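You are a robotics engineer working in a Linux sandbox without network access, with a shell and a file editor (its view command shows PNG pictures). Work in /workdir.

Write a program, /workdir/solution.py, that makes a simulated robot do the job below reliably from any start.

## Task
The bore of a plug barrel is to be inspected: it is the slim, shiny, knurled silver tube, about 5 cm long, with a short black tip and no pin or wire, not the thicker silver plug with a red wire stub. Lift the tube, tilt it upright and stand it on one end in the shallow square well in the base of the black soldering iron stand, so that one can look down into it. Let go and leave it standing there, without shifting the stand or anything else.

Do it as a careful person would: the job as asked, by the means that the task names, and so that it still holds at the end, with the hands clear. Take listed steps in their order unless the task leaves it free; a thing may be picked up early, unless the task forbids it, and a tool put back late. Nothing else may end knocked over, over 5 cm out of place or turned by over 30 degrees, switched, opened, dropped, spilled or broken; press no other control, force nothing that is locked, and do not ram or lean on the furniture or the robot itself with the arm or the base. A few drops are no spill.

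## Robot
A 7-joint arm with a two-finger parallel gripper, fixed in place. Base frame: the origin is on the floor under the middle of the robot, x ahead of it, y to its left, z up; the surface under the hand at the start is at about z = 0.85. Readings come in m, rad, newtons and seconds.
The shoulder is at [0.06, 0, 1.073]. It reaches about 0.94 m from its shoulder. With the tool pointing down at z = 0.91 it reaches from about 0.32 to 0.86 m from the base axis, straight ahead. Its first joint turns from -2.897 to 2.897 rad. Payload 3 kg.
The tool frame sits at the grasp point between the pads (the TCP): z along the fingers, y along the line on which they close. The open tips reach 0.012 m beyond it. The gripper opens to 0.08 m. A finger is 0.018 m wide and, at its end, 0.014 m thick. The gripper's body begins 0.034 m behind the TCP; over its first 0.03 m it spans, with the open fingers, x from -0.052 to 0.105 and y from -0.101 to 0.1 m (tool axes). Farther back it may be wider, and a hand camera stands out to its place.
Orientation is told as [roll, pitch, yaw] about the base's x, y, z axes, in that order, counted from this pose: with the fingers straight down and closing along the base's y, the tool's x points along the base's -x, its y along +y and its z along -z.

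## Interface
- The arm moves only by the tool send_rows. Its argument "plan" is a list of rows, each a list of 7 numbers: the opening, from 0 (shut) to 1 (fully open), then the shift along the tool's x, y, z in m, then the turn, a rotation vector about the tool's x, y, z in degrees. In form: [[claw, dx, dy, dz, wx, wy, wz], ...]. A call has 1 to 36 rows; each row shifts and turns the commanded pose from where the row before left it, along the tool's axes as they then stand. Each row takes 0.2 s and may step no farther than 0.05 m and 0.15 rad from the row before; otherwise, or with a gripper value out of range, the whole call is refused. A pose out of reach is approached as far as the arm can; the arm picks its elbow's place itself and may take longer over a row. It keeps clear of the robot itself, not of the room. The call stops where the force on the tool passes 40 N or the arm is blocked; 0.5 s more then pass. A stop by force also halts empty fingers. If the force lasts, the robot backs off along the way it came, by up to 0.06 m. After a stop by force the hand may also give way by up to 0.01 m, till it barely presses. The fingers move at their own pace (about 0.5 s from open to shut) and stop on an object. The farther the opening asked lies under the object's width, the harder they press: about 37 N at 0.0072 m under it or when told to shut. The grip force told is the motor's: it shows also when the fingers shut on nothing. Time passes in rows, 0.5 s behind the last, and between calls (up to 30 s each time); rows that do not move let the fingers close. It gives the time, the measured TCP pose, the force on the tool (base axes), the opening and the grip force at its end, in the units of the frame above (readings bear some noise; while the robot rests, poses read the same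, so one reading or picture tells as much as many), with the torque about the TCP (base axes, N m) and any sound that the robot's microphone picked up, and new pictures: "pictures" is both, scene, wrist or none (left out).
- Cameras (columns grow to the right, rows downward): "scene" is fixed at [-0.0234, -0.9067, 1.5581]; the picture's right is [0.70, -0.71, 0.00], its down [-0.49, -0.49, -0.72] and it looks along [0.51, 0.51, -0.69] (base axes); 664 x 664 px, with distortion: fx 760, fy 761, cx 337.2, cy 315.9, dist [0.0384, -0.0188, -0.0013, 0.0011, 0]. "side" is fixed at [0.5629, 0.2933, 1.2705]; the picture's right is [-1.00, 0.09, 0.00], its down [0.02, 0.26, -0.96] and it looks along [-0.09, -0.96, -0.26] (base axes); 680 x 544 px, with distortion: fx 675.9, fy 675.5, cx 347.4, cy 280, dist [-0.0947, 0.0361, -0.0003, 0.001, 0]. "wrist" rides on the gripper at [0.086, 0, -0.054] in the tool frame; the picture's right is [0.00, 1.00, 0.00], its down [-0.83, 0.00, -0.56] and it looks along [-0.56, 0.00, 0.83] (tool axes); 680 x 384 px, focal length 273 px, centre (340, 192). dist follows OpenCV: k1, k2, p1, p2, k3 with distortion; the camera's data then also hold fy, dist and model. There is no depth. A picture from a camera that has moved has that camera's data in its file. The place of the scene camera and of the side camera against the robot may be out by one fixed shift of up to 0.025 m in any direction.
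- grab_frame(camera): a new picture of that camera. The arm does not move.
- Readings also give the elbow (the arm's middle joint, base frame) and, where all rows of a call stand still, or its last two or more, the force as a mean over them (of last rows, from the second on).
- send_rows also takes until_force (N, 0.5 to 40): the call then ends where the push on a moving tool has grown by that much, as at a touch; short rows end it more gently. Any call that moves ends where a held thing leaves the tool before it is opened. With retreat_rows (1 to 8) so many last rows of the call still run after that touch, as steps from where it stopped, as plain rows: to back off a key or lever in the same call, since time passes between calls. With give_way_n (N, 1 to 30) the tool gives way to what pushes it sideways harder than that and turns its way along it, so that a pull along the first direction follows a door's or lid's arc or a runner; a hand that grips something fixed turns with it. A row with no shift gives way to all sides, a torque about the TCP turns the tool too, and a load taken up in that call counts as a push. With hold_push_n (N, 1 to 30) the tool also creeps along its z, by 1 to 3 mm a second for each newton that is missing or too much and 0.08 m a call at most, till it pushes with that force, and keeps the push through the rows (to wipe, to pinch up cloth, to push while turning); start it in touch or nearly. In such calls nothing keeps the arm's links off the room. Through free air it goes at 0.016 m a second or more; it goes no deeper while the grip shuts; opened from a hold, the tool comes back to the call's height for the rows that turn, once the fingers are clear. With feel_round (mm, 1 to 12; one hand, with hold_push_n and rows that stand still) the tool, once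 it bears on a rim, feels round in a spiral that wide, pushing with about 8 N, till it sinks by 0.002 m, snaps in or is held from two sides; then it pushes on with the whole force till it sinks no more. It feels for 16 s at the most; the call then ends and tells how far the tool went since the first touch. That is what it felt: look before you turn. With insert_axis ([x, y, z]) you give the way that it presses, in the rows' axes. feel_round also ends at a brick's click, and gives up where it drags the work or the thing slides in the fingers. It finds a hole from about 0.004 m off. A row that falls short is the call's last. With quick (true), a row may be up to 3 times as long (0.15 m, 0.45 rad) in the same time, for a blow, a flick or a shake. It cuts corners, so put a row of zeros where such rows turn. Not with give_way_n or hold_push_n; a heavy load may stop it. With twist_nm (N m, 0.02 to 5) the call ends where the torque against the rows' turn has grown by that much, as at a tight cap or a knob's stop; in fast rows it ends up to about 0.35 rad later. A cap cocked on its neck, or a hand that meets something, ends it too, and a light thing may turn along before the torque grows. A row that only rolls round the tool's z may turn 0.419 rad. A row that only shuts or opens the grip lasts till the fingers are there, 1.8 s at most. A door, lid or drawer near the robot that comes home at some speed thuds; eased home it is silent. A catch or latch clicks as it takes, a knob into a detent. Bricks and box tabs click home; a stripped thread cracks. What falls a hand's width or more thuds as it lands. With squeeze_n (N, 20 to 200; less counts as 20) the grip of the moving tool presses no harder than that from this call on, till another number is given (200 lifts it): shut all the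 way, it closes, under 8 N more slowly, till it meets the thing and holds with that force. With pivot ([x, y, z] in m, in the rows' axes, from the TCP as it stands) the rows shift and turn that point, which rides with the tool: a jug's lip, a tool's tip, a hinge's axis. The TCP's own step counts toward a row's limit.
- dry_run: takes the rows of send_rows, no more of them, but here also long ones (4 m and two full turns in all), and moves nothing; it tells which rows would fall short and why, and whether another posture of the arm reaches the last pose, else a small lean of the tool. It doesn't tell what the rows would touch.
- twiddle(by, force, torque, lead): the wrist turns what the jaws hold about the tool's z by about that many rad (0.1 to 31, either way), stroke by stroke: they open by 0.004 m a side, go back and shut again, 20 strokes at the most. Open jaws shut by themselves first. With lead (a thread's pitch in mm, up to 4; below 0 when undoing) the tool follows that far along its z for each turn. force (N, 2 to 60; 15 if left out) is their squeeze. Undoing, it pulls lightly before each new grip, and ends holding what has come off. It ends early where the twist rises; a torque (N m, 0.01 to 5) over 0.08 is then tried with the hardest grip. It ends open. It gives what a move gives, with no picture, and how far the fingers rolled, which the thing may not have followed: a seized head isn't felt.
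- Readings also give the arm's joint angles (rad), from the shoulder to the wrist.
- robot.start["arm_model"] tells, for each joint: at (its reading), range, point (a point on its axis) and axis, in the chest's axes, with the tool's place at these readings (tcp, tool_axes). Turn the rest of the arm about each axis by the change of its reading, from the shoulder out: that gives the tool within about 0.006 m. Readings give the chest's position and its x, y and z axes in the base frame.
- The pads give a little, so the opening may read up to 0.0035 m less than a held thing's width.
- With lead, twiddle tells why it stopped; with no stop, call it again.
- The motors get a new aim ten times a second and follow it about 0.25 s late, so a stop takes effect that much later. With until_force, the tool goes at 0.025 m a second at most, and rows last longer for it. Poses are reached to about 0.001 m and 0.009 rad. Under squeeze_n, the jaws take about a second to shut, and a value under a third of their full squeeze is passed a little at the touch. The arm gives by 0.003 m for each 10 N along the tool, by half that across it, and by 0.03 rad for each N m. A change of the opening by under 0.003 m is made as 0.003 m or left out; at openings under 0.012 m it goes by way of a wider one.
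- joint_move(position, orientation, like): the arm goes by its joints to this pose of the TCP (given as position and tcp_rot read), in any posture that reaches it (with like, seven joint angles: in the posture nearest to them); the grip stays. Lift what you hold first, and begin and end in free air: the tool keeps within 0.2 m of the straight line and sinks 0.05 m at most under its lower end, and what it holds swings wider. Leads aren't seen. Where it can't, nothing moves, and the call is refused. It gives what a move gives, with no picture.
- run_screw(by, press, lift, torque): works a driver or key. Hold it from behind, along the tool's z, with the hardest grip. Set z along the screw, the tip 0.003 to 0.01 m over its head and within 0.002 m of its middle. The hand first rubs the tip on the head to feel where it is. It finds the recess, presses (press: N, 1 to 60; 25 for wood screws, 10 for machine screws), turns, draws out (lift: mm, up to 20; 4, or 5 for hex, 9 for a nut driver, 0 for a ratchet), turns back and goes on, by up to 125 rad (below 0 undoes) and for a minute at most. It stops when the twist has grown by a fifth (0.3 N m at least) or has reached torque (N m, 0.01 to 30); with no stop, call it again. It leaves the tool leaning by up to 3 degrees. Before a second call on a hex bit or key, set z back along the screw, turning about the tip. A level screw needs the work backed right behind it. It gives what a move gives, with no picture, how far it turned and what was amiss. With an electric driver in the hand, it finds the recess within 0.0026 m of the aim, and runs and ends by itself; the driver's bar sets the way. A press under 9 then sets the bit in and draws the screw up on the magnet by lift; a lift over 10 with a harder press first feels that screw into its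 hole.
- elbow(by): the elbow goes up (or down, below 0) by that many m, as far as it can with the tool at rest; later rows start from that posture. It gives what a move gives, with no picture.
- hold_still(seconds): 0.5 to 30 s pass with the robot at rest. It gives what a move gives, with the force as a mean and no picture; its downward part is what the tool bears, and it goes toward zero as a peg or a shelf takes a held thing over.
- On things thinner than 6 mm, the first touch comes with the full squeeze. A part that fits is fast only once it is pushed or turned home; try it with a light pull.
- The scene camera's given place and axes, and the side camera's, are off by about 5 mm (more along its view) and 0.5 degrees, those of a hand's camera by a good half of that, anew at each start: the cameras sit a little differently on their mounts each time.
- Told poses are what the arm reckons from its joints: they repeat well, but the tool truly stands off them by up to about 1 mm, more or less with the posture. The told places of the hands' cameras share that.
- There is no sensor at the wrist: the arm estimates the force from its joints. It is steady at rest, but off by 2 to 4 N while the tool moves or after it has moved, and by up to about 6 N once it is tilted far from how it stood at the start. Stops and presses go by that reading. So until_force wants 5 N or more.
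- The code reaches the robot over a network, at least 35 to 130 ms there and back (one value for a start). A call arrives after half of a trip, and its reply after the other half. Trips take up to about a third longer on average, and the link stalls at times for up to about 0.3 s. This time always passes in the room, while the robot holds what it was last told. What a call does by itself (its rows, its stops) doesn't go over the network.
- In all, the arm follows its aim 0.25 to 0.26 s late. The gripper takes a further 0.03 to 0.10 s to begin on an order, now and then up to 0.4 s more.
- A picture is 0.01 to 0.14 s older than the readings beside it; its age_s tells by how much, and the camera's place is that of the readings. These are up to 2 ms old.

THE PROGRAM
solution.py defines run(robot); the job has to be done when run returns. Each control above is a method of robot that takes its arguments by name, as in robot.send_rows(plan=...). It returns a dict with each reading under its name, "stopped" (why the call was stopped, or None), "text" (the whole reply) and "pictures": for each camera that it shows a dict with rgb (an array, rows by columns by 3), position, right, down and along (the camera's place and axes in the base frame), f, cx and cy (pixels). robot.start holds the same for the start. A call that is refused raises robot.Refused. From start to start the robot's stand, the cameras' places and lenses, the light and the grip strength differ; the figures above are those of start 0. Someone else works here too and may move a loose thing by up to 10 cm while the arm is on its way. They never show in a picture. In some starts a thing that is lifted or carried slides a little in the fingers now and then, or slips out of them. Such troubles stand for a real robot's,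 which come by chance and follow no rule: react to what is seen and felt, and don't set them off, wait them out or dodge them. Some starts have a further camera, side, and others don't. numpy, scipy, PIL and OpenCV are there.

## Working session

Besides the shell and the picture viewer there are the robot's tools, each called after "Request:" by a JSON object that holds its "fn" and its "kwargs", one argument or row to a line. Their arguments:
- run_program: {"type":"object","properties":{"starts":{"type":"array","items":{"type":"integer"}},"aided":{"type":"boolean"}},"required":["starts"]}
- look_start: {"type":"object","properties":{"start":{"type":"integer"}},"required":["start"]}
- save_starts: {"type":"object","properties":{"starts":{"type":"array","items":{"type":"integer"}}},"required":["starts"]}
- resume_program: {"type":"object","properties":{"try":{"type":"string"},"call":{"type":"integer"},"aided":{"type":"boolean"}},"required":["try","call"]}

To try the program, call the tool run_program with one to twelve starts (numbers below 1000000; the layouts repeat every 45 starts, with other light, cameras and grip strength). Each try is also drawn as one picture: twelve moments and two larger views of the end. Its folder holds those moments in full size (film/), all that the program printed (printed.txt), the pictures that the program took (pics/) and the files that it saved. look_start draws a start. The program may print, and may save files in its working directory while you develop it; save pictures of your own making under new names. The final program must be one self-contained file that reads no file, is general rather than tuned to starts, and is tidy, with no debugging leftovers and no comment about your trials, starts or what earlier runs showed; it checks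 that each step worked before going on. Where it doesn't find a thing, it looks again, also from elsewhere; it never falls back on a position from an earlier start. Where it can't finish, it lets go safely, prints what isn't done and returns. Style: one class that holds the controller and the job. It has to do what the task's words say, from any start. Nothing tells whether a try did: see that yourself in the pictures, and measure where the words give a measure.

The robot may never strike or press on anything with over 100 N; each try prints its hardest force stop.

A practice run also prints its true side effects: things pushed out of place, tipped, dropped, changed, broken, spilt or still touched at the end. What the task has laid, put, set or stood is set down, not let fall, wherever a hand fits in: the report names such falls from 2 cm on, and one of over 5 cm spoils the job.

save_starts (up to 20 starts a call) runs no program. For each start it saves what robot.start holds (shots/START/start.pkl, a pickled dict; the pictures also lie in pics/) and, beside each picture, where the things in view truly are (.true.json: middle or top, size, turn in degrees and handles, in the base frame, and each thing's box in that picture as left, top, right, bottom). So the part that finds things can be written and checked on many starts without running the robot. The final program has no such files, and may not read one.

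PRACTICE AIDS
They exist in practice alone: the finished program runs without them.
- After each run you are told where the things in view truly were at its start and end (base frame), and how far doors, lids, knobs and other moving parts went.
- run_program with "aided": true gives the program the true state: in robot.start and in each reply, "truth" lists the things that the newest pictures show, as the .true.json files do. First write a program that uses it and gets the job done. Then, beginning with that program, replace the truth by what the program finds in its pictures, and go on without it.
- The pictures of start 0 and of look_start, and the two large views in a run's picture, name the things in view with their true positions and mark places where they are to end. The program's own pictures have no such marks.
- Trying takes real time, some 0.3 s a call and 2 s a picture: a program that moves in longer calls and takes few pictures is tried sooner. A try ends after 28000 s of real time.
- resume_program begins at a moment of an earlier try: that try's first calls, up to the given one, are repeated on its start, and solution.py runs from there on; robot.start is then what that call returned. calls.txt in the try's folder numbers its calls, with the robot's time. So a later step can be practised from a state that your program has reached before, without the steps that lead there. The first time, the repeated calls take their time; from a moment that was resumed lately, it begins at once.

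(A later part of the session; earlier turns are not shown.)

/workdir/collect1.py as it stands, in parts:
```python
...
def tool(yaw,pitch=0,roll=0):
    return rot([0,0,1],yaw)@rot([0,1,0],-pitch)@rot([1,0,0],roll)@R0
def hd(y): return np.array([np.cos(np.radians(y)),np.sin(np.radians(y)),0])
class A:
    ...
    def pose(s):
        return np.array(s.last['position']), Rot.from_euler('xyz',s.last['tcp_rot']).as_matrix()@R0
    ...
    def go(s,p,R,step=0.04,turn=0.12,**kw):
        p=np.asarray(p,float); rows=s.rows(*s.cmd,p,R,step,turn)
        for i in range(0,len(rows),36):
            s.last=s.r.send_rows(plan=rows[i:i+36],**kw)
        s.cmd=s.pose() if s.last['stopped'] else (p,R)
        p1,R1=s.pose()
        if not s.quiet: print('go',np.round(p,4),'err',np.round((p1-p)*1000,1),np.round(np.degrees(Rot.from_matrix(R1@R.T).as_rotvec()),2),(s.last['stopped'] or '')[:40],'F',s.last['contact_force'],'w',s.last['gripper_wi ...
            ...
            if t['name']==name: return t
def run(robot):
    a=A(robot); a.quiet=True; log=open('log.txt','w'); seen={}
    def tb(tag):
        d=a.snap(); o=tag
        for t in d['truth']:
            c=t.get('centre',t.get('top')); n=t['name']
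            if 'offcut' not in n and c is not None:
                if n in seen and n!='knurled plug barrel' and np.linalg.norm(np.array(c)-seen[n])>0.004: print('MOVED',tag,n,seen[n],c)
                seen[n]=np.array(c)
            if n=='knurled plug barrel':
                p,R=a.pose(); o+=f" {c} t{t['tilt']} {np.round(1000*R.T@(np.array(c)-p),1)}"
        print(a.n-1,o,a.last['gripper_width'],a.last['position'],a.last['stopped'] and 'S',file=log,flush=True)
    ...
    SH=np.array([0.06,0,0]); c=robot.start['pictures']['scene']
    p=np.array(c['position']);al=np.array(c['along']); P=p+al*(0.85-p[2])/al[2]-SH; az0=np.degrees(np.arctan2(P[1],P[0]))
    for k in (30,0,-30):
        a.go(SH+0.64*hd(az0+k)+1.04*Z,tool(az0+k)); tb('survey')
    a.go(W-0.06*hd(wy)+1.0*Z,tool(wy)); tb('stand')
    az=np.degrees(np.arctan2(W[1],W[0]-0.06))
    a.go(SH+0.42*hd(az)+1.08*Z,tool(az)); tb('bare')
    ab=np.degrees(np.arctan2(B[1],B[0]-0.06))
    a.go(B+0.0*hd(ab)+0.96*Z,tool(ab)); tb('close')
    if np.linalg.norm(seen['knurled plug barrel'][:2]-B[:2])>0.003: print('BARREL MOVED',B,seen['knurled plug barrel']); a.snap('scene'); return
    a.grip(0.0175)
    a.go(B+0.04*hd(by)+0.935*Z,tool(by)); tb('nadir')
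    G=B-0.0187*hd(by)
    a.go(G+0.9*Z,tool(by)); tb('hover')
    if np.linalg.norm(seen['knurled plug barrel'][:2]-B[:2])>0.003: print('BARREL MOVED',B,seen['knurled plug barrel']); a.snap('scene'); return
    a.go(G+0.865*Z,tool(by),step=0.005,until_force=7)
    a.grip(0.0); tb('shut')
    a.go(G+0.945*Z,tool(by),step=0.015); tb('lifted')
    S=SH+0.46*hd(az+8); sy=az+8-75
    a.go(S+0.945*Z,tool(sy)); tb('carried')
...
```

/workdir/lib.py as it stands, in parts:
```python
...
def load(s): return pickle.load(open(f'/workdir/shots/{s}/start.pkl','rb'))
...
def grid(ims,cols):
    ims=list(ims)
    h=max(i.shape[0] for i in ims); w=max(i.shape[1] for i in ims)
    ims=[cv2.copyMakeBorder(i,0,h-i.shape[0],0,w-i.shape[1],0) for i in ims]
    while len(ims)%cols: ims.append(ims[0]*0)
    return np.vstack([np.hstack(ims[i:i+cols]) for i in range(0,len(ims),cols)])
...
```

```bash
cd /workdir; python - <<'E'
s=open('base2.py').read()
s=s.replace("""        s.cmd=s.pose() if s.last['stopped'] else (p,R)
""","""        short='out of reach' in s.last['text']
        if short: print('SHORT',p)
        s.cmd=s.pose() if s.last['stopped'] or short else (p,R)
""")
open('base2.py','w').write(s)
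c=open('collect1.py').read(); c=c[c.index('def run(robot)'):]
c=c.replace("a.go(B+0.0*hd(ab)+0.96*Z,tool(ab)); tb('close')","a.go(B-0.02*hd(ab)+0.96*Z,tool(ab)); tb('close')")
c=c.replace("a.go(B+0.04*hd(by)+0.935*Z,tool(by)); tb('nadir')","a.go(B-0.0187*hd(by)+0.93*Z,tool(by)); tb('above')")
c=c.replace("'offcut' not in n and","'offcut' not in n and 'ring' not in n and")
open('collect1.py','w').write(s+c); open('solution.py','w').write(s+c)
E
rm -rf runs/009_*
```

```text
(no output)
```

Request:
{"fn": "run_program", "kwargs": {
  "starts": [13],
  "aided": true
}}

```text
start 13: the program ran to its end; ended at 63 s after 51 calls; force stops 0; side effects: none; picture: runs/010_start13/film.png
truly, at the start (base frame, m): knurled plug barrel middle [0.715, -0.452, 0.857], turned 86.0 degrees; iron stand sponge well top [0.419, -0.667, 0.861], turned 167.0 degrees; small jack plug middle [0.442, -0.419, 0.855], turned -142.0 degrees; mini usb plug middle [0.489, -0.366, 0.854], turned -61.0 degrees; new brass piezo disc middle [0.159, -0.555, 0.85], turned -135.0 degrees; clear plastic tub middle [0.49, -0.531, 0.879], turned -135.0 degrees; soldering iron cord middle [0.38, -0.609, 0.856]; taped red lead middle [0.49, -0.53, 0.862], turned -135.0 degrees; usb plug middle [0.53, -0.289, 0.854], turned 7.0 degrees; recorder power key middle [0.571, -0.407, 0.879], slid to -0.0 (shut 0.0, open 0.001); recorder gain minus key middle [0.575, -0.422, 0.879], slid to -0.0 (shut 0.0, open 0.001); recorder file key middle [0.583, -0.404, 0.879], slid to -0.0 (shut 0.0, open 0.001); recorder gain plus key middle [0.586, -0.42, 0.879], slid to -0.0 (shut 0.0, open 0.001); recorder record key middle [0.582, -0.443, 0.879], slid to -0.0 (shut 0.0, open 0.001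); thick black insulation offcut middle [0.54, -0.491, 0.852], turned -135.0 degrees; rubber band seam middle [0.552, -0.465, 0.851], turned -109.0 degrees
truly, at the end (base frame, m): knurled plug barrel middle [0.418, -0.668, 0.885], turned -13.0 degrees; iron stand sponge well top [0.419, -0.667, 0.861], turned 167.0 degrees; soldering iron cord middle [0.38, -0.609, 0.856]; soldering iron stand middle [0.46, -0.677, 0.906], turned 167.0 degrees; new brass piezo disc middle [0.159, -0.555, 0.85], turned -135.0 degrees; clear plastic tub middle [0.49, -0.531, 0.879], turned -135.0 degrees; jack plug of the blue cable middle [0.408, -0.812, 0.857], turned -157.0 degrees; taped red lead middle [0.49, -0.53, 0.862], turned -135.0 degrees; string of hot glue middle [0.516, -0.589, 0.851], turned -135.0 degrees; amplifier gain knob middle [0.184, -0.851, 0.903], turned to 0.0 degrees (shut 0.0, open 270.0); brass tip cleaner middle [0.081, -0.661, 0.859], turned -135.0 degrees; tip cleaner tray middle [0.081, -0.661, 0.854], turned -135.0 degrees; blue microphone cable middle [0.537, -0.699, 0.854]; small jack plug middle [0.442, -0.419, 0.855], turned -142.0 degrees; test amplifier middle [0.166, -0.873, 0.873], turned -135.0 degrees; taped splice middle [0.574, -0.604, 0.853], turned -135.0 degrees
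truly, parts that move: recorder power key slides from 0 (shut) to 1 (open) mm: -0 at the start, -0 to -0 on the way, -0 at the end; recorder gain minus key slides from 0 (shut) to 1 (open) mm: -0 at the start, -0 to -0 on the way, -0 at the end; recorder file key slides from 0 (shut) to 1 (open) mm: -0 at the start, -0 to -0 on the way, -0 at the end; recorder gain plus key slides from 0 (shut) to 1 (open) mm: -0 at the start, -0 to -0 on the way, -0 at the end; recorder record key slides from 0 (shut) to 1 (open) mm: -0 at the start, -0 to -0 on the way, -0 at the end; pliers arm turns from 0 (shut) to 30 (open) degrees: -0 at the start, -0 to -0 on the way, -0 at the end; wire stripper lever turns from 0 (shut) to 11 (open) degrees: -0 at the start, -0 to -0 on the way, -0 at the end; sprung tester contact slides from 0 (shut) to 3 (open) mm: -0 at the start, -0 to -0 on the way, -0 at the end
[-0.001 -0.001  0.024]
```

Request:
{"fn": "run_program", "kwargs": {
  "starts": [14,15,16,17,18,19,20,21,22,23,42,50],
  "aided": true
}}

```text
start 14: the program ran to its end; ended at 58 s after 51 calls; force stops 0; side effects: none; picture: runs/011_start14/film.png
truly, at the start (base frame, m): knurled plug barrel middle [0.679, -0.487, 0.857], turned 86.0 degrees; iron stand sponge well top [0.384, -0.703, 0.861], turned 167.0 degrees; usb plug middle [0.495, -0.324, 0.854], turned 7.0 degrees; pliers arm middle [0.612, -0.275, 0.854], turned to -0.0 degrees (shut 0.0, open 30.0); mini usb plug middle [0.454, -0.401, 0.854], turned -61.0 degrees; usb lead middle [0.569, -0.342, 0.853]
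truly, at the end (base frame, m): knurled plug barrel middle [0.382, -0.703, 0.885], turned -13.0 degrees; iron stand sponge well top [0.384, -0.703, 0.861], turned 167.0 degrees; soldering iron cord middle [0.345, -0.645, 0.856]; soldering iron stand middle [0.425, -0.712, 0.906], turned 167.0 degrees; new brass piezo disc middle [0.124, -0.59, 0.85], turned -135.0 degrees; clear plastic tub middle [0.454, -0.567, 0.879], turned -135.0 degrees; jack plug of the blue cable middle [0.372, -0.847, 0.857], turned -157.0 degrees; taped red lead middle [0.454, -0.566, 0.862], turned -135.0 degrees; string of hot glue middle [0.481, -0.625, 0.851], turned -135.0 degrees; brass tip cleaner middle [0.046, -0.697, 0.859], turned -135.0 degrees; tip cleaner tray middle [0.046, -0.697, 0.854], turned -135.0 degrees; blue microphone cable middle [0.501, -0.735, 0.854]; test amplifier middle [0.131, -0.909, 0.873], turned -135.0 degrees; small jack plug middle [0.406, -0.454, 0.855], turned -142.0 degrees; taped splice middle [0.538, -0.639, 0.853], turned -135.0 degrees; twin lead middle [0.519, -0.559, 0.852]
truly, parts that move: pliers arm turns from 0 (shut) to 30 (open) degrees: -0 at the start, -0 to -0 on the way, -0 at the end; recorder erase key slides from 0 (shut) to 1 (open) mm: -0 at the start, -0 to -0 on the way, -0 at the end; recorder mark key slides from 0 (shut) to 1 (open) mm: -0 at the start, -0 to -0 on the way, -0 at the end; recorder file key slides from 0 (shut) to 1 (open) mm: -0 at the start, -0 to -0 on the way, -0 at the end; recorder power key slides from 0 (shut) to 1 (open) mm: -0 at the start, -0 to -0 on the way, -0 at the end; recorder gain plus key slides from 0 (shut) to 1 (open) mm: -0 at the start, -0 to -0 on the way, -0 at the end; recorder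 gain minus key slides from 0 (shut) to 1 (open) mm: -0 at the start, -0 to -0 on the way, -0 at the end; recorder play key slides from 0 (shut) to 1 (open) mm: -0 at the start, -0 to -0 on the way, -0 at the end
[-0.002  0.     0.024]

start 15: the program ran to its end; ended at 59 s after 51 calls; force stops 0; side effects: none; picture: runs/011_start15/film.png
truly, at the start (base frame, m): knurled plug barrel middle [0.644, -0.522, 0.857], turned 86.0 degrees; iron stand sponge well top [0.348, -0.738, 0.861], turned 167.0 degrees; new brass piezo disc middle [0.088, -0.626, 0.85], turned -135.0 degrees; small jack plug middle [0.371, -0.489, 0.855], turned -142.0 degrees; mini usb plug middle [0.419, -0.437, 0.854], turned -61.0 degrees; usb plug middle [0.459, -0.36, 0.854], turned 7.0 degrees
truly, at the end (base frame, m): knurled plug barrel middle [0.343, -0.739, 0.885], turned -56.0 degrees; iron stand sponge well top [0.348, -0.738, 0.861], turned 167.0 degrees; soldering iron cord middle [0.31, -0.68, 0.856]; soldering iron stand middle [0.39, -0.748, 0.906], turned 167.0 degrees; new brass piezo disc middle [0.088, -0.626, 0.85], turned -135.0 degrees; clear plastic tub middle [0.419, -0.602, 0.879], turned -135.0 degrees; jack plug of the blue cable middle [0.337, -0.883, 0.857], turned -157.0 degrees; taped red lead middle [0.419, -0.601, 0.862], turned -135.0 degrees; amplifier power key middle [0.093, -0.9, 0.895], slid to -0.0 (shut 0.0, open 0.001); string of hot glue middle [0.445, -0.66, 0.851], turned -135.0 degrees; amplifier gain knob middle [0.113, -0.922, 0.903], turned to 0.0 degrees (shut 0.0, open 270.0); brass tip cleaner middle [0.011, -0.732, 0.859], turned -135.0 degrees; tip cleaner tray middle [0.011, -0.732, 0.854],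 turned -135.0 degrees; blue microphone cable middle [0.466, -0.77, 0.854]; test amplifier middle [0.095, -0.944, 0.873], turned -135.0 degrees; small jack plug middle [0.371, -0.489, 0.855], turned -142.0 degrees
truly, parts that move: recorder erase key slides from 0 (shut) to 1 (open) mm: -0 at the start, -0 to -0 on the way, -0 at the end; recorder mark key slides from 0 (shut) to 1 (open) mm: -0 at the start, -0 to -0 on the way, -0 at the end; recorder file key slides from 0 (shut) to 1 (open) mm: -0 at the start, -0 to -0 on the way, -0 at the end; recorder power key slides from 0 (shut) to 1 (open) mm: -0 at the start, -0 to -0 on the way, -0 at the end; recorder gain plus key slides from 0 (shut) to 1 (open) mm: -0 at the start, -0 to -0 on the way, -0 at the end; recorder gain minus key slides from 0 (shut) to 1 (open) mm: -0 at the start, -0 to -0 on the way, -0 at the end; recorder play key slides from 0 (shut) to 1 (open) mm: -0 at the start, -0 to -0 on the way, -0 at the end; recorder stop key slides from 0 (shut) to 1 (open) mm: -0 at the start, -0 to -0 on the way, -0 at the end
[-0.005 -0.001  0.024]

start 16: the program ran to its end; ended at 60 s after 51 calls; force stops 0; side effects: none; picture: runs/011_start16/film.png
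truly, at the start (base frame, m): knurled plug barrel middle [0.715, -0.452, 0.857], turned 86.0 degrees; iron stand sponge well top [0.419, -0.667, 0.861], turned 167.0 degrees; usb plug middle [0.53, -0.289, 0.854], turned 7.0 degrees; pliers arm middle [0.647, -0.24, 0.854], turned to -0.0 degrees (shut 0.0, open 30.0); mini usb plug middle [0.489, -0.366, 0.854], turned -61.0 degrees; usb lead middle [0.604, -0.306, 0.853]; small clear bag middle [0.566, -0.349, 0.85], its own corners [[0.577, -0.292, 0.85], [0.51, -0.362, 0.85], [0.555, -0.405, 0.85], [0.621, -0.335, 0.85]], 100% lying open; long-nose pliers middle [0.676, -0.245, 0.854], turned -135.0 degrees; soldering iron middle [0.668, -0.266, 0.871], turned 92.0 degrees; small jack plug middle [0.442, -0.419, 0.855], turned -141.0 degrees; recorder gain minus key middle [0.576, -0.422, 0.879], slid to -0.0 (shut 0.0, open 0.001); ferrite bead middle [0.643, -0.357, 0.858], turned -94.0 degrees; pocket audio recorder middle [0.59, -0.405, 0.866], turned 13.0 degrees; recorder gain plus key middle [0.586, -0.42, 0.879], slid to -0.0 (shut 0.0, open 0.001); usb lead end middle [0.571, -0.407, 0.854]; bare jack plug middle [0.626, -0.378, 0.855], turned -90.0 degrees
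truly, at the end (base frame, m): knurled plug barrel middle [0.416, -0.667, 0.885], turned -13.0 degrees; iron stand sponge well top [0.419, -0.667, 0.861], turned 167.0 degrees; soldering iron cord middle [0.381, -0.609, 0.856]; soldering iron stand middle [0.461, -0.677, 0.906], turned 167.0 degrees; new brass piezo disc middle [0.159, -0.555, 0.85], turned -135.0 degrees; clear plastic tub middle [0.49, -0.531, 0.879], turned -135.0 degrees; jack plug of the blue cable middle [0.408, -0.812, 0.857], turned -157.0 degrees; taped red lead middle [0.49, -0.53, 0.862], turned -135.0 degrees; string of hot glue middle [0.516, -0.589, 0.851], turned -135.0 degrees; blue microphone cable middle [0.537, -0.699, 0.854]; small jack plug middle [0.442, -0.419, 0.855], turned -141.0 degrees; test amplifier middle [0.166, -0.873, 0.873], turned -135.0 degrees; taped splice middle [0.574, -0.603, 0.853], turned -135.0 degrees; twin lead middle [0.554, -0.524, 0.852]; thick black insulation offcut middle [0.54, -0.491, 0.852], turned -135.0 degrees; thick black insulation offcut middle [0.561, -0.528, 0.852], turned -135.0 degrees
truly, parts that move: pliers arm turns from 0 (shut) to 30 (open) degrees: -0 at the start, -0 to -0 on the way, -0 at the end; recorder gain minus key slides from 0 (shut) to 1 (open) mm: -0 at the start, -0 to -0 on the way, -0 at the end; recorder gain plus key slides from 0 (shut) to 1 (open) mm: -0 at the start, -0 to -0 on the way, -0 at the end; sprung tester contact slides from 0 (shut) to 3 (open) mm: -0 at the start, -0 to -0 on the way, -0 at the end; recorder play key slides from 0 (shut) to 1 (open) mm: -0 at the start, -0 to -0 on the way, -0 at the end; recorder stop key slides from 0 (shut) to 1 (open) mm: -0 at the start, -0 to -0 on the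 way, -0 at the end; recorder record key slides from 0 (shut) to 1 (open) mm: -0 at the start, -0 to -0 on the way, -0 at the end; recorder erase key slides from 0 (shut) to 1 (open) mm: -0 at the start, -0 to -0 on the way, -0 at the end
[-0.003  0.     0.024]

start 17: the program ran to its end; ended at 59 s after 51 calls; force stops 0; side effects: none; picture: runs/011_start17/film.png
truly, at the start (base frame, m): knurled plug barrel middle [0.679, -0.487, 0.857], turned 86.0 degrees; iron stand sponge well top [0.384, -0.703, 0.861], turned 167.0 degrees; usb plug middle [0.495, -0.324, 0.854], turned 7.0 degrees; mini usb plug middle [0.454, -0.401, 0.854], turned -61.0 degrees; usb lead middle [0.569, -0.342, 0.853]; small clear bag middle [0.531, -0.384, 0.85], its own corners [[0.541, -0.328, 0.85], [0.475, -0.398, 0.85], [0.52, -0.44, 0.85], [0.586, -0.371, 0.85]], 100% lying open; small jack plug middle [0.406, -0.454, 0.855], turned -142.0 degrees; pliers arm middle [0.612, -0.275, 0.854], turned to -0.0 degrees (shut 0.0, open 30.0); recorder gain minus key middle [0.54, -0.458, 0.879], slid to -0.0 (shut 0.0, open 0.001); long-nose pliers middle [0.64, -0.281, 0.854], turned -135.0 degrees; soldering iron middle [0.633, -0.301, 0.871], turned 92.0 degrees; pocket audio recorder middle [0.555, -0.441, 0.866], turned 13.0 degrees; usb lead end middle [0.536, -0.443, 0.854]; recorder record key middle [0.547, -0.479, 0.879], slid to -0.0 (shut 0.0, open 0.001); ferrite bead middle [0.608, -0.393, 0.858], turned -94.0 degrees; recorder stop key middle [0.562, -0.475, 0.879], slid to -0.0 (shut 0.0, open 0.001)
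truly, at the end (base frame, m): knurled plug barrel middle [0.382, -0.702, 0.885], turned -13.0 degrees; iron stand sponge well top [0.384, -0.703, 0.861], turned 167.0 degrees; soldering iron cord middle [0.345, -0.645, 0.856]; soldering iron stand middle [0.425, -0.712, 0.906], turned 167.0 degrees; new brass piezo disc middle [0.124, -0.59, 0.85], turned -135.0 degrees; clear plastic tub middle [0.454, -0.567, 0.879], turned -135.0 degrees; jack plug of the blue cable middle [0.372, -0.847, 0.857], turned -157.0 degrees; taped red lead middle [0.454, -0.566, 0.862], turned -135.0 degrees; string of hot glue middle [0.481, -0.625, 0.851], turned -135.0 degrees; blue microphone cable middle [0.501, -0.735, 0.854]; small jack plug middle [0.406, -0.454, 0.855], turned -142.0 degrees; test amplifier middle [0.131, -0.909, 0.873], turned -135.0 degrees; taped splice middle [0.538, -0.639, 0.853], turned -135.0 degrees; twin lead middle [0.519, -0.559, 0.852]; white insulation offcut middle [0.507, -0.533, 0.852], turned -135.0 degrees; thick black insulation offcut middle [0.525, -0.564, 0.852], turned -135.0 degrees
truly, parts that move: pliers arm turns from 0 (shut) to 30 (open) degrees: -0 at the start, -0 to -0 on the way, -0 at the end; recorder gain minus key slides from 0 (shut) to 1 (open) mm: -0 at the start, -0 to -0 on the way, -0 at the end; recorder record key slides from 0 (shut) to 1 (open) mm: -0 at the start, -0 to -0 on the way, -0 at the end; recorder stop key slides from 0 (shut) to 1 (open) mm: -0 at the start, -0 to -0 on the way, -0 at the end; sprung tester contact slides from 0 (shut) to 3 (open) mm: -0 at the start, -0 to -0 on the way, -0 at the end; recorder play key slides from 0 (shut) to 1 (open) mm: -0 at the start, -0 to -0 on the way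, -0 at the end; wire stripper lever turns from 0 (shut) to 11 (open) degrees: -0 at the start, -0 to -0 on the way, -0 at the end; recorder erase key slides from 0 (shut) to 1 (open) mm: -0 at the start, -0 to -0 on the way, -0 at the end
[-0.002  0.001  0.024]

start 18: the program ran to its end; ended at 62 s after 51 calls; force stops 0; side effects: none; picture: runs/011_start18/film.png
truly, at the start (base frame, m): knurled plug barrel middle [0.644, -0.522, 0.857], turned 86.0 degrees; iron stand sponge well top [0.349, -0.738, 0.861], turned 167.0 degrees; usb plug middle [0.459, -0.359, 0.854], turned 7.0 degrees; pliers arm middle [0.577, -0.31, 0.854], turned to -0.0 degrees (shut 0.0, open 30.0)
truly, at the end (base frame, m): knurled plug barrel middle [0.347, -0.739, 0.885], turned -13.0 degrees; iron stand sponge well top [0.349, -0.738, 0.861], turned 167.0 degrees; soldering iron cord middle [0.31, -0.68, 0.856]; soldering iron stand middle [0.39, -0.748, 0.906], turned 167.0 degrees; new brass piezo disc middle [0.089, -0.626, 0.85], turned -135.0 degrees; clear plastic tub middle [0.419, -0.602, 0.879], turned -135.0 degrees; jack plug of the blue cable middle [0.337, -0.882, 0.857], turned -157.0 degrees; taped red lead middle [0.419, -0.601, 0.862], turned -135.0 degrees; string of hot glue middle [0.445, -0.66, 0.851], turned -135.0 degrees; blue microphone cable middle [0.466, -0.77, 0.854]; test amplifier middle [0.096, -0.944, 0.873], turned -135.0 degrees; small jack plug middle [0.371, -0.489, 0.855], turned -141.0 degrees; taped splice middle [0.503, -0.674, 0.853], turned -135.0 degrees; twin lead middle [0.483, -0.595, 0.852]; thick black insulation offcut middle [0.49, -0.599, 0.852], turned -135.0 degrees; three-wire harness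 middle [0.504, -0.808, 0.856]
truly, parts that move: pliers arm turns from 0 (shut) to 30 (open) degrees: -0 at the start, -0 to -0 on the way, -0 at the end; sprung tester contact slides from 0 (shut) to 3 (open) mm: -0 at the start, -0 to -0 on the way, -0 at the end; recorder play key slides from 0 (shut) to 1 (open) mm: -0 at the start, -0 to -0 on the way, -0 at the end; recorder gain minus key slides from 0 (shut) to 1 (open) mm: -0 at the start, -0 to -0 on the way, -0 at the end; recorder stop key slides from 0 (shut) to 1 (open) mm: -0 at the start, -0 to -0 on the way, -0 at the end; recorder record key slides from 0 (shut) to 1 (open) mm: -0 at the start, -0 to -0 on the way, -0 at the end; recorder erase key slides from 0 (shut) to 1 (open) mm: -0 at the start, -0 to -0 on the way, -0 at the end; recorder mark key slides from 0 (shut) to 1 (open) mm: -0 at the start, -0 to -0 on the way, -0 at the end
[-0.002 -0.001  0.024]

start 19: the program ran to its end; ended at 61 s after 51 calls; force stops 0; side effects: none; picture: runs/011_start19/film.png
truly, at the start (base frame, m): knurled plug barrel middle [0.715, -0.452, 0.857], turned 86.0 degrees; iron stand sponge well top [0.419, -0.667, 0.861], turned 167.0 degrees; usb plug middle [0.53, -0.289, 0.854], turned 7.0 degrees; pliers arm middle [0.647, -0.24, 0.854], turned to -0.0 degrees (shut 0.0, open 30.0); usb lead middle [0.604, -0.307, 0.853]
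truly, at the end (base frame, m): knurled plug barrel middle [0.416, -0.667, 0.885], turned -13.0 degrees; iron stand sponge well top [0.419, -0.667, 0.861], turned 167.0 degrees; soldering iron cord middle [0.38, -0.609, 0.856]; soldering iron stand middle [0.46, -0.677, 0.906], turned 167.0 degrees; new brass piezo disc middle [0.159, -0.555, 0.85], turned -135.0 degrees; clear plastic tub middle [0.49, -0.531, 0.879], turned -135.0 degrees; jack plug of the blue cable middle [0.408, -0.812, 0.857], turned -157.0 degrees; taped red lead middle [0.49, -0.53, 0.862], turned -135.0 degrees; string of hot glue middle [0.516, -0.589, 0.851], turned -135.0 degrees; brass tip cleaner middle [0.081, -0.661, 0.859], turned -135.0 degrees; tip cleaner tray middle [0.081, -0.661, 0.854], turned -135.0 degrees; blue microphone cable middle [0.537, -0.699, 0.854]; test amplifier middle [0.166, -0.873, 0.873], turned -135.0 degrees; small jack plug middle [0.442, -0.419, 0.855], turned -142.0 degrees; taped splice middle [0.574, -0.604, 0.853], turned -135.0 degrees; twin lead middle [0.554, -0.524, 0.852]
truly, parts that move: pliers arm turns from 0 (shut) to 30 (open) degrees: -0 at the start, -0 to -0 on the way, -0 at the end; sprung tester contact slides from 0 (shut) to 3 (open) mm: -0 at the start, -0 to -0 on the way, -0 at the end; recorder gain plus key slides from 0 (shut) to 1 (open) mm: -0 at the start, -0 to -0 on the way, -0 at the end; recorder gain minus key slides from 0 (shut) to 1 (open) mm: -0 at the start, -0 to -0 on the way, -0 at the end; recorder play key slides from 0 (shut) to 1 (open) mm: -0 at the start, -0 to -0 on the way, -0 at the end; recorder stop key slides from 0 (shut) to 1 (open) mm: -0 at the start, -0 to -0 on the way, -0 at the end; recorder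 record key slides from 0 (shut) to 1 (open) mm: -0 at the start, -0 to -0 on the way, -0 at the end; recorder erase key slides from 0 (shut) to 1 (open) mm: -0 at the start, -0 to -0 on the way, -0 at the end
[-0.003  0.     0.024]

start 20: the program ran to its end; ended at 64 s after 51 calls; force stops 0; side effects: none; picture: runs/011_start20/film.png
truly, at the start (base frame, m): knurled plug barrel middle [0.679, -0.487, 0.857], turned 86.0 degrees; iron stand sponge well top [0.384, -0.703, 0.861], turned 167.0 degrees; small jack plug middle [0.406, -0.454, 0.855], turned -141.0 degrees; mini usb plug middle [0.454, -0.401, 0.854], turned -61.0 degrees; usb plug middle [0.495, -0.324, 0.854], turned 7.0 degrees; recorder power key middle [0.536, -0.442, 0.879], slid to -0.0 (shut 0.0, open 0.001)
truly, at the end (base frame, m): knurled plug barrel middle [0.381, -0.703, 0.885], turned -13.0 degrees; iron stand sponge well top [0.384, -0.703, 0.861], turned 167.0 degrees; soldering iron cord middle [0.345, -0.645, 0.856]; soldering iron stand middle [0.425, -0.712, 0.906], turned 167.0 degrees; new brass piezo disc middle [0.124, -0.59, 0.85], turned -135.0 degrees; clear plastic tub middle [0.454, -0.567, 0.879], turned -135.0 degrees; jack plug of the blue cable middle [0.373, -0.847, 0.857], turned -157.0 degrees; taped red lead middle [0.455, -0.565, 0.862], turned -135.0 degrees; string of hot glue middle [0.481, -0.625, 0.851], turned -135.0 degrees; amplifier gain knob middle [0.149, -0.887, 0.903], turned to 0.0 degrees (shut 0.0, open 270.0); brass tip cleaner middle [0.046, -0.696, 0.859], turned -135.0 degrees; tip cleaner tray middle [0.046, -0.696, 0.854], turned -135.0 degrees; blue microphone cable middle [0.502, -0.735, 0.854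]; test amplifier middle [0.131, -0.909, 0.873], turned -135.0 degrees; small jack plug middle [0.406, -0.454, 0.855], turned -141.0 degrees; taped splice middle [0.539, -0.639, 0.853], turned -135.0 degrees
truly, parts that move: recorder power key slides from 0 (shut) to 1 (open) mm: -0 at the start, -0 to -0 on the way, -0 at the end; sprung tester contact slides from 0 (shut) to 3 (open) mm: -0 at the start, -0 to -0 on the way, -0 at the end; pliers arm turns from 0 (shut) to 30 (open) degrees: -0 at the start, -0 to -0 on the way, -0 at the end; wire stripper lever turns from 0 (shut) to 11 (open) degrees: -0 at the start, -0 to -0 on the way, -0 at the end; recorder erase key slides from 0 (shut) to 1 (open) mm: -0 at the start, -0 to -0 on the way, -0 at the end; recorder mark key slides from 0 (shut) to 1 (open) mm: -0 at the start, -0 to -0 on the way, -0 at the end; recorder file key slides from 0 (shut) to 1 (open) mm: -0 at the start, -0 to -0 on the way, -0 at the end; recorder gain plus key slides from 0 (shut) to 1 (open) mm: -0 at the start, -0 to -0 on the way, -0 at the end
[-0.003  0.     0.024]

start 21: the program ran to its end; ended at 62 s after 51 calls; force stops 0; side effects: none; picture: runs/011_start21/film.png
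truly, at the start (base frame, m): knurled plug barrel middle [0.644, -0.522, 0.857], turned 86.0 degrees; iron stand sponge well top [0.348, -0.738, 0.861], turned 167.0 degrees; new brass piezo disc middle [0.088, -0.626, 0.85], turned -135.0 degrees; small jack plug middle [0.371, -0.489, 0.855], turned -142.0 degrees; mini usb plug middle [0.419, -0.437, 0.854], turned -61.0 degrees; usb plug middle [0.459, -0.36, 0.854], turned 7.0 degrees
truly, at the end (base frame, m): knurled plug barrel middle [0.346, -0.737, 0.885], turned -13.0 degrees; iron stand sponge well top [0.348, -0.738, 0.861], turned 167.0 degrees; soldering iron cord middle [0.31, -0.68, 0.856]; soldering iron stand middle [0.39, -0.748, 0.906], turned 167.0 degrees; new brass piezo disc middle [0.088, -0.626, 0.85], turned -135.0 degrees; clear plastic tub middle [0.419, -0.602, 0.879], turned -135.0 degrees; jack plug of the blue cable middle [0.337, -0.883, 0.857], turned -157.0 degrees; taped red lead middle [0.419, -0.601, 0.862], turned -135.0 degrees; string of hot glue middle [0.445, -0.66, 0.851], turned -135.0 degrees; brass tip cleaner middle [0.011, -0.732, 0.859], turned -135.0 degrees; tip cleaner tray middle [0.011, -0.732, 0.854], turned -135.0 degrees; blue microphone cable middle [0.466, -0.77, 0.854]; test amplifier middle [0.095, -0.944, 0.873], turned -135.0 degrees; small jack plug middle [0.371, -0.489, 0.855], turned -142.0 degrees; taped splice middle [0.503, -0.674, 0.853], turned -135.0 degrees; twin lead middle [0.483, -0.595, 0.852]
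truly, parts that move: recorder erase key slides from 0 (shut) to 1 (open) mm: -0 at the start, -0 to -0 on the way, -0 at the end; recorder mark key slides from 0 (shut) to 1 (open) mm: -0 at the start, -0 to -0 on the way, -0 at the end; recorder file key slides from 0 (shut) to 1 (open) mm: -0 at the start, -0 to -0 on the way, -0 at the end; recorder gain plus key slides from 0 (shut) to 1 (open) mm: -0 at the start, -0 to -0 on the way, -0 at the end; recorder gain minus key slides from 0 (shut) to 1 (open) mm: -0 at the start, -0 to -0 on the way, -0 at the end; recorder play key slides from 0 (shut) to 1 (open) mm: -0 at the start, -0 to -0 on the way, -0 at the end; recorder stop key slides from 0 (shut) to 1 (open) mm: -0 at the start, -0 to -0 on the way, -0 at the end; recorder record key slides from 0 (shut) to 1 (open) mm: -0 at the start, -0 to -0 on the way, -0 at the end
MOVED shut xlr plug [ 0.64  -0.487  0.858] [0.633, -0.476, 0.858]
[-0.002  0.001  0.024]

start 22: the program ran to its end; ended at 61 s after 51 calls; force stops 0; side effects: none; picture: runs/011_start22/film.png
truly, at the start (base frame, m): knurled plug barrel middle [0.715, -0.452, 0.857], turned 86.0 degrees; iron stand sponge well top [0.419, -0.667, 0.861], turned 167.0 degrees; new brass piezo disc middle [0.159, -0.555, 0.85], turned -135.0 degrees; brass tip cleaner middle [0.081, -0.661, 0.859], turned -135.0 degrees; tip cleaner tray middle [0.081, -0.661, 0.854], turned -135.0 degrees; spool of solder middle [0.049, -0.771, 0.864], turned -135.0 degrees
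truly, at the end (base frame, m): knurled plug barrel middle [0.422, -0.667, 0.885], turned -13.0 degrees; iron stand sponge well top [0.419, -0.667, 0.861], turned 167.0 degrees; soldering iron cord middle [0.38, -0.609, 0.856]; soldering iron stand middle [0.46, -0.677, 0.906], turned 167.0 degrees; new brass piezo disc middle [0.159, -0.555, 0.85], turned -135.0 degrees; clear plastic tub middle [0.49, -0.531, 0.879], turned -135.0 degrees; jack plug of the blue cable middle [0.408, -0.812, 0.857], turned -157.0 degrees; taped red lead middle [0.49, -0.53, 0.862], turned -135.0 degrees; string of hot glue middle [0.516, -0.589, 0.851], turned -135.0 degrees; amplifier gain knob middle [0.184, -0.851, 0.903], turned to 0.0 degrees (shut 0.0, open 270.0); brass tip cleaner middle [0.081, -0.661, 0.859], turned -135.0 degrees; tip cleaner tray middle [0.081, -0.661, 0.854], turned -135.0 degrees; blue microphone cable middle [0.537, -0.699, 0.854]; test amplifier middle [0.166, -0.873, 0.873], turned -135.0 degrees; small jack plug middle [0.442, -0.419, 0.855], turned -142.0 degrees; taped splice middle [0.574, -0.604, 0.853], turned -135.0 degrees
truly, parts that move: recorder erase key slides from 0 (shut) to 1 (open) mm: -0 at the start, -0 to -0 on the way, -0 at the end; recorder power key slides from 0 (shut) to 1 (open) mm: -0 at the start, -0 to -0 on the way, -0 at the end; recorder gain plus key slides from 0 (shut) to 1 (open) mm: -0 at the start, -0 to -0 on the way, -0 at the end; recorder gain minus key slides from 0 (shut) to 1 (open) mm: -0 at the start, -0 to -0 on the way, -0 at the end; recorder stop key slides from 0 (shut) to 1 (open) mm: -0 at the start, -0 to -0 on the way, -0 at the end; recorder play key slides from 0 (shut) to 1 (open) mm: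 -0 at the start, -0 to -0 on the way, -0 at the end; recorder record key slides from 0 (shut) to 1 (open) mm: -0 at the start, -0 to -0 on the way, -0 at the end; recorder mark key slides from 0 (shut) to 1 (open) mm: -0 at the start, -0 to -0 on the way, -0 at the end
[0.003 0.    0.024]

start 23: the program ran to its end; ended at 55 s after 51 calls; force stops 0; side effects: none; picture: runs/011_start23/film.png
truly, at the start (base frame, m): knurled plug barrel middle [0.679, -0.487, 0.857], turned 86.0 degrees; iron stand sponge well top [0.384, -0.703, 0.861], turned 167.0 degrees; usb plug middle [0.495, -0.324, 0.854], turned 7.0 degrees
truly, at the end (base frame, m): knurled plug barrel middle [0.382, -0.702, 0.885], turned -13.0 degrees; iron stand sponge well top [0.384, -0.703, 0.861], turned 167.0 degrees; soldering iron cord middle [0.345, -0.645, 0.856]; soldering iron stand middle [0.425, -0.712, 0.906], turned 167.0 degrees; new brass piezo disc middle [0.124, -0.59, 0.85], turned -135.0 degrees; clear plastic tub middle [0.454, -0.567, 0.879], turned -135.0 degrees; jack plug of the blue cable middle [0.373, -0.847, 0.857], turned -157.0 degrees; taped red lead middle [0.455, -0.565, 0.862], turned -135.0 degrees; amplifier power key middle [0.128, -0.865, 0.895], slid to -0.0 (shut 0.0, open 0.001); string of hot glue middle [0.481, -0.625, 0.851], turned -135.0 degrees; amplifier gain knob middle [0.149, -0.887, 0.903], turned to 0.0 degrees (shut 0.0, open 270.0); brass tip cleaner middle [0.046, -0.696, 0.859], turned -135.0 degrees; tip cleaner tray middle [0.046, -0.696, 0.854], turned -135.0 degrees; blue microphone cable middle [0.502, -0.735, 0.854]; small jack plug middle [0.406, -0.454, 0.855], turned -141.0 degrees; test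 amplifier middle [0.131, -0.909, 0.873], turned -135.0 degrees
truly, parts that move: sprung tester contact slides from 0 (shut) to 3 (open) mm: -0 at the start, -0 to -0 on the way, -0 at the end; pliers arm turns from 0 (shut) to 30 (open) degrees: -0 at the start, -0 to -0 on the way, -0 at the end; wire stripper lever turns from 0 (shut) to 11 (open) degrees: -0 at the start, -0 to -0 on the way, -0 at the end; top right small parts cabinet drawer slides from 0 (shut) to 125 (open) mm: 0 at the start, 0 to 0 on the way, 0 at the end; recorder gain plus key slides from 0 (shut) to 1 (open) mm: -0 at the start, -0 to -0 on the way, -0 at the end; recorder gain minus key slides from 0 (shut) to 1 (open) mm: -0 at the start, -0 to -0 on the way, -0 at the end; recorder play key slides from 0 (shut) to 1 (open) mm: -0 at the start, -0 to -0 on the way, -0 at the end; recorder stop key slides from 0 (shut) to 1 (open) mm: -0 at the start, -0 to -0 on the way, -0 at the end
[-0.002  0.001  0.024]

start 42: the program ran to its end; ended at 62 s after 51 calls; force stops 0; side effects: none; picture: runs/011_start42/film.png
truly, at the start (base frame, m): knurled plug barrel middle [0.825, 0.136, 0.857], turned 131.0 degrees; iron stand sponge well top [0.768, -0.226, 0.861], turned -148.0 degrees; small jack plug middle [0.608, -0.034, 0.855], turned -97.0 degrees; mini usb plug middle [0.605, 0.037, 0.854], turned -16.0 degrees; clear plastic tub middle [0.722, -0.08, 0.879], turned -90.0 degrees; recorder power key middle [0.692, 0.066, 0.879], slid to -0.0 (shut 0.0, open 0.001); recorder gain minus key middle [0.706, 0.058, 0.879], slid to -0.0 (shut 0.0, open 0.001); recorder file key middle [0.698, 0.076, 0.879], slid to -0.0 (shut 0.0, open 0.001); recorder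 gain plus key middle [0.711, 0.068, 0.879], slid to -0.0 (shut 0.0, open 0.001); recorder record key middle [0.725, 0.048, 0.879], slid to -0.0 (shut 0.0, open 0.001); recorder mark key middle [0.704, 0.087, 0.879], slid to -0.0 (shut 0.0, open 0.001); taped red lead middle [0.721, -0.079, 0.862], turned -90.0 degrees; recorder stop key middle [0.733, 0.061, 0.879], slid to -0.0 (shut 0.0, open 0.001); recorder erase key middle [0.711, 0.097, 0.88], slid to -0.0 (shut 0.0, open 0.001); usb plug middle [0.579, 0.121, 0.854], turned 52.0 degrees; pocket audio recorder middle [0.704, 0.08, 0.866], turned 58.0 degrees
truly, at the end (base frame, m): knurled plug barrel middle [0.768, -0.228, 0.885], turned 32.0 degrees; iron stand sponge well top [0.768, -0.226, 0.861], turned -148.0 degrees; soldering iron cord middle [0.7, -0.212, 0.856]; soldering iron stand middle [0.804, -0.203, 0.906], turned -148.0 degrees; new brass piezo disc middle [0.505, -0.33, 0.85], turned -90.0 degrees; jack plug of the blue cable middle [0.862, -0.336, 0.857], turned -112.0 degrees; clear plastic tub middle [0.722, -0.08, 0.879], turned -90.0 degrees; taped red lead middle [0.721, -0.079, 0.862], turned -90.0 degrees; string of hot glue middle [0.781, -0.102, 0.851], turned -90.0 degrees; brass tip cleaner middle [0.525, -0.46, 0.859], turned -90.0 degrees; tip cleaner tray middle [0.525, -0.46, 0.854], turned -90.0 degrees; blue microphone cable middle [0.874, -0.165, 0.854]; test amplifier middle [0.735, -0.55, 0.873], turned -90.0 degrees; small jack plug middle [0.608, -0.034, 0.855], turned -97.0 degrees; taped splice middle [0.833, -0.071, 0.853], turned -90.0 degrees; twin lead middle [0.762, -0.029, 0.852]
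truly, parts that move: recorder power key slides from 0 (shut) to 1 (open) mm: -0 at the start, -0 to -0 on the way, -0 at the end; recorder gain minus key slides from 0 (shut) to 1 (open) mm: -0 at the start, -0 to -0 on the way, -0 at the end; recorder file key slides from 0 (shut) to 1 (open) mm: -0 at the start, -0 to -0 on the way, -0 at the end; recorder gain plus key slides from 0 (shut) to 1 (open) mm: -0 at the start, -0 to -0 on the way, -0 at the end; recorder record key slides from 0 (shut) to 1 (open) mm: -0 at the start, -0 to -0 on the way, -0 at the end; recorder mark key slides from 0 (shut) to 1 (open) mm: -0 at the start, -0 to -0 on the way, -0 at the end; recorder stop key slides from 0 (shut) to 1 (open) mm: -0 at the start, -0 to -0 on the way, -0 at the end; recorder erase key slides from 0 (shut) to 1 (open) mm: -0 at the start, -0 to -0 on the way, -0 at the end
[ 0.    -0.002  0.024]

start 50: the program ran to its end; ended at 62 s after 51 calls; force stops 0; side effects: none; picture: runs/011_start50/film.png
truly, at the start (base frame, m): knurled plug barrel middle [0.825, 0.136, 0.857], turned 131.0 degrees; iron stand sponge well top [0.768, -0.226, 0.861], turned -148.0 degrees; new brass piezo disc middle [0.505, -0.33, 0.85], turned -90.0 degrees; small jack plug middle [0.608, -0.034, 0.855], turned -97.0 degrees; mini usb plug middle [0.605, 0.037, 0.854], turned -16.0 degrees
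truly, at the end (base frame, m): knurled plug barrel middle [0.768, -0.225, 0.885], turned 32.0 degrees; iron stand sponge well top [0.768, -0.226, 0.861], turned -148.0 degrees; soldering iron cord middle [0.7, -0.212, 0.856]; soldering iron stand middle [0.804, -0.203, 0.906], turned -148.0 degrees; new brass piezo disc middle [0.505, -0.33, 0.85], turned -90.0 degrees; clear plastic tub middle [0.722, -0.08, 0.879], turned -90.0 degrees; jack plug of the blue cable middle [0.862, -0.336, 0.857], turned -112.0 degrees; taped red lead middle [0.721, -0.079, 0.862], turned -90.0 degrees; string of hot glue middle [0.781, -0.102, 0.851], turned -90.0 degrees; amplifier power key middle [0.702, -0.521, 0.895], slid to -0.0 (shut 0.0, open 0.001); amplifier gain knob middle [0.732, -0.522, 0.903], turned to 0.0 degrees (shut 0.0, open 270.0); brass tip cleaner middle [0.525, -0.46, 0.859], turned -90.0 degrees; tip cleaner tray middle [0.525, -0.46, 0.854], turned -90.0 degrees; blue microphone cable middle [0.874, -0.165, 0.854]; small jack plug middle [0.608, -0.034, 0.855], turned -97.0 degrees; test amplifier middle [0.735, -0.55, 0.873], turned -90.0 degrees
truly, parts that move: recorder gain plus key slides from 0 (shut) to 1 (open) mm: -0 at the start, -0 to -0 on the way, -0 at the end; recorder gain minus key slides from 0 (shut) to 1 (open) mm: -0 at the start, -0 to -0 on the way, -0 at the end; recorder stop key slides from 0 (shut) to 1 (open) mm: -0 at the start, -0 to -0 on the way, -0 at the end; recorder record key slides from 0 (shut) to 1 (open) mm: -0 at the start, -0 to -0 on the way, -0 at the end; recorder play key slides from 0 (shut) to 1 (open) mm: -0 at the start, -0 to -0 on the way, -0 at the end; recorder file key slides from 0 (shut) to 1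 (open) mm: -0 at the start, -0 to -0 on the way, -0 at the end; recorder mark key slides from 0 (shut) to 1 (open) mm: -0 at the start, -0 to -0 on the way, -0 at the end; recorder power key slides from 0 (shut) to 1 (open) mm: -0 at the start, -0 to -0 on the way, -0 at the end
[0.    0.001 0.024]
```

```bash
cd /workdir; mv runs/010_start13 runs/011_start13; cat > t.py <<'E'
import pickle,numpy as np,glob,re
for s in (13,14,15,16,17,18,19,20,21,22,23,42,50):
    o=[]
    for n in (7,8,9):
        d=pickle.load(open(f'runs/011_start{s}/snap{n:02d}.pkl','rb'))
        for t in d['truth']:
            if t['name']=='xlr plug': o.append((t['centre'][:2],t['yaw'],t['tilt']))
    L=open(f'runs/011_start{s}/log.txt').read().split('\n')
    f=lambda i: re.sub(r'\s+',' ',re.sub(r'\[[^\]]*,[^\]]*\]','',L[i]))
    print(s,o); print('    ',*[f(i) for i in (8,10,14,15,16,17,19)])
E
python t.py
```

```text
13 [([0.711, -0.416], 135.0, 6), ([0.711, -0.415], 134.0, 6), ([0.711, -0.415], 134.0, 7)]
     8 shut t90 [-16.8 -0.4 8.8] 0.0129 None 10 carried t91 [-16.2 0.2 9.5] 0.0125 None 14 shut t90 [-2.7 0.1 12.2] 0.0129 None 15 lifted t90 [-2.4 0.2 13.1] 0.0129 None 16 upright t180 [-2.7 0.1 12.8] 0.0129 None 17 front t180 [-2.8 -0.2 12.9] 0.0129 None 19 touch t180 [-2.7 -0.1 13.1] 0.0129 S
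14 [([0.675, -0.451], 135.0, 6), ([0.675, -0.451], 136.0, 6), ([0.675, -0.451], 136.0, 6)]
     8 shut t90 [-18.3 0.3 8.8] 0.0108 None 10 carried t90 [-19. 0.4 9.2] 0.0108 None 14 shut t90 [-2.2 -0.4 12.1] 0.0129 None 15 lifted t90 [-2.6 -0.5 13. ] 0.0129 None 16 upright t180 [-2.5 -0.2 11.8] 0.0129 None 17 front t180 [-2.6 0.4 11.9] 0.0129 None 19 touch t180 [-2.9 -0.1 11.6] 0.0129 S
15 [([0.64, -0.487], 135.0, 6), ([0.64, -0.486], 136.0, 6), ([0.639, -0.486], 136.0, 6)]
     8 shut t90 [-18.8 -0.2 8.3] 0.0109 None 10 carried t90 [-18.6 0.1 9.1] 0.0109 None 14 shut t90 [-3.2 0.2 12.4] 0.013 None 15 lifted t90 [-3.7 0.2 13. ] 0.013 None 16 upright t179 [-3. -0.3 12.2] 0.013 None 17 front t176 [-3.5 0.1 13.4] 0.0127 None 19 touch t176 [-4.4 -0. 13.3] 0.0127 S
16 [([0.711, -0.416], 135.0, 6), ([0.71, -0.415], 136.0, 6), ([0.71, -0.415], 137.0, 6)]
     8 shut t90 [-19.2 -0.2 8.8] 0.0109 None 10 carried t90 [-18.7 0.6 8.9] 0.0111 None 14 shut t90 [-2.9 0. 12.2] 0.0129 None 15 lifted t90 [-3.5 0.2 11.7] 0.0129 None 16 upright t180 [-3.5 -0.2 12.1] 0.0129 None 17 front t179 [-2.9 0.1 12.5] 0.0129 None 19 touch t179 [-3.1 0.3 11.7] 0.0129 S
17 [([0.675, -0.451], 135.0, 6), ([0.675, -0.451], 135.0, 6), ([0.675, -0.451], 136.0, 6)]
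     8 shut t90 [-19.2 -0.6 7.6] 0.011 None 10 carried t89 [-18.3 -0.1 7.4] 0.011 None 14 shut t90 [-2.9 0.1 12.3] 0.013 None 15 lifted t90 [-3. -0.2 12.6] 0.013 None 16 upright t180 [-3.7 -0.4 13. ] 0.013 None 17 front t180 [-4.6 -1.1 13.2] 0.013 None 19 touch t180 [-4.6 -0.9 12.8] 0.013 S
18 [([0.64, -0.486], 135.0, 6), ([0.64, -0.486], 136.0, 6), ([0.64, -0.486], 136.0, 6)]
     8 shut t90 [-18.5 -0.4 9. ] 0.0106 None 10 carried t90 [-19.2 0.2 8.7] 0.0106 None 14 shut t90 [-2.7 0.3 12.2] 0.0127 None 15 lifted t90 [-3.2 0.7 12.3] 0.0127 None 16 upright t180 [-3. 0.7 11.2] 0.0127 None 17 front t180 [-1.6 1. 11. ] 0.0127 None 19 touch t180 [-1.4 1.1 11.2] 0.0127 S
19 [([0.711, -0.416], 135.0, 6), ([0.711, -0.416], 135.0, 6), ([0.71, -0.416], 136.0, 6)]
     8 shut t90 [-18.4 0.3 9.8] 0.0109 None 10 carried t91 [-18.9 -0.8 9.4] 0.0109 None 14 shut t90 [-3.9 -0.6 12.4] 0.013 None 15 lifted t90 [-3.4 -0.3 12.4] 0.013 None 16 upright t180 [-3.1 -0.2 11.4] 0.013 None 17 front t180 [-2.8 0.9 10.7] 0.013 None 19 touch t180 [-2.8 1. 11.1] 0.013 S
20 [([0.675, -0.451], 135.0, 6), ([0.675, -0.451], 135.0, 6), ([0.675, -0.451], 136.0, 6)]
     8 shut t90 [-19. 0.3 8.9] 0.0109 None 10 carried t90 [-19.2 -0.5 8.1] 0.0109 None 14 shut t91 [-2.9 0.1 12. ] 0.0129 None 15 lifted t91 [-3.5 0.1 12.5] 0.0129 None 16 upright t179 [-3.5 0.7 13. ] 0.0129 None 17 front t180 [-3.5 -0.1 13.5] 0.0129 None 19 touch t180 [-3.6 0.2 12.4] 0.0129 S
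21 [([0.64, -0.487], 135.0, 6), ([0.633, -0.476], 141.0, 7), ([0.633, -0.476], 141.0, 7)]
     8 shut t90 [-19.2 0.7 7.2] 0.0109 None 10 carried t90 [-17.6 0.1 8.8] 0.0109 None 14 shut t90 [-3.1 0.2 11.6] 0.013 None 15 lifted t90 [-3. 0.4 11.7] 0.013 None 16 upright t180 [-3.9 0.3 13.2] 0.013 None 17 front t180 [-3.4 -1.5 13.4] 0.013 None 19 touch t180 [-4.1 -1.1 13.1] 0.013 S
22 [([0.711, -0.416], 135.0, 6), ([0.71, -0.415], 136.0, 7), ([0.71, -0.415], 136.0, 6)]
     8 shut t90 [-19. -0. 8.6] 0.0109 None 10 carried t90 [-19.6 -0.2 9. ] 0.0109 None 14 shut t90 [-3.5 0.1 12.2] 0.0129 None 15 lifted t95 [-3. 0.4 12.8] 0.0129 None 16 upright t175 [-2.9 0. 13.9] 0.0126 None 17 front t175 [-3.5 0.4 14.4] 0.0126 None 19 touch t175 [-3.3 -0.3 14.9] 0.0126 S
23 [([0.675, -0.451], 135.0, 6), ([0.675, -0.451], 136.0, 6), ([0.675, -0.451], 136.0, 6)]
     8 shut t90 [-18.4 -0.2 9.1] 0.0106 None 10 carried t90 [-19.6 -0.4 9.4] 0.0106 None 14 shut t90 [-3.4 0.4 11.7] 0.0127 None 15 lifted t90 [-3.2 -0. 11.8] 0.0127 None 16 upright t180 [-3.8 -0.9 11.2] 0.0127 None 17 front t179 [-4.6 -0.4 11.6] 0.0127 None 19 touch t179 [-4.4 -0.2 11.2] 0.0127 S
42 [([0.797, 0.158], -180.0, 6), ([0.796, 0.158], -179.0, 6), ([0.795, 0.158], -179.0, 6)]
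     8 shut t91 [-18.7 -0.6 8.7] 0.0111 None 10 carried t91 [-19.1 -0. 9.1] 0.0111 None 14 shut t90 [-2.6 0. 12.4] 0.0132 None 15 lifted t90 [-2.7 0.6 13.1] 0.0132 None 16 upright t180 [-2.5 0.9 12.4] 0.0132 None 17 front t179 [-2.2 -0.4 12.6] 0.0132 None 19 touch t180 [-2.4 0.2 12. ] 0.0132 S
50 [([0.796, 0.158], -180.0, 6), ([0.796, 0.159], -179.0, 6), ([0.796, 0.158], -179.0, 6)]
     8 shut t90 [-19.3 -0. 8.6] 0.011 None 10 carried t89 [-19.1 -0.6 8.7] 0.011 None 14 shut t91 [-3.3 -0.6 12.6] 0.0132 None 15 lifted t91 [-3.5 0.1 13.6] 0.0132 None 16 upright t179 [-3.6 -0.1 12.7] 0.0132 None 17 front t179 [-2.9 0.3 13.3] 0.0132 None 19 touch t179 [-3.8 0.3 13. ] 0.0132 S
```

```bash
cd /workdir; cat >> lib.py <<'E'
S11=(13,14,15,16,17,18,19,20,21,22,23,42,50)
def snap(s,n,run='011'): return pickle.load(open(f'/workdir/runs/{run}_start{s}/snap{n:02d}.pkl','rb'))
def thing(d,name):
    for t in d['truth']:
        if t['name']==name: return t
E
cat > t.py <<'E'
from lib import *
ims=[]
for s in S11[:12]:
    a=np.stack([snap(s,n)['pic']['rgb'][:,:,::-1] for n in (0,1,2,4)])
    m=np.median(a,0).astype(np.uint8)
    ims.append(cv2.resize(np.hstack([m[245:365,150:250],m[245:365,430:530]]),None,fx=2.5,fy=2.5,interpolation=cv2.INTER_CUBIC))
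cv2.imwrite('v/b.png',grid(ims,3))
E
python t.py
```

```text
(no output)
```

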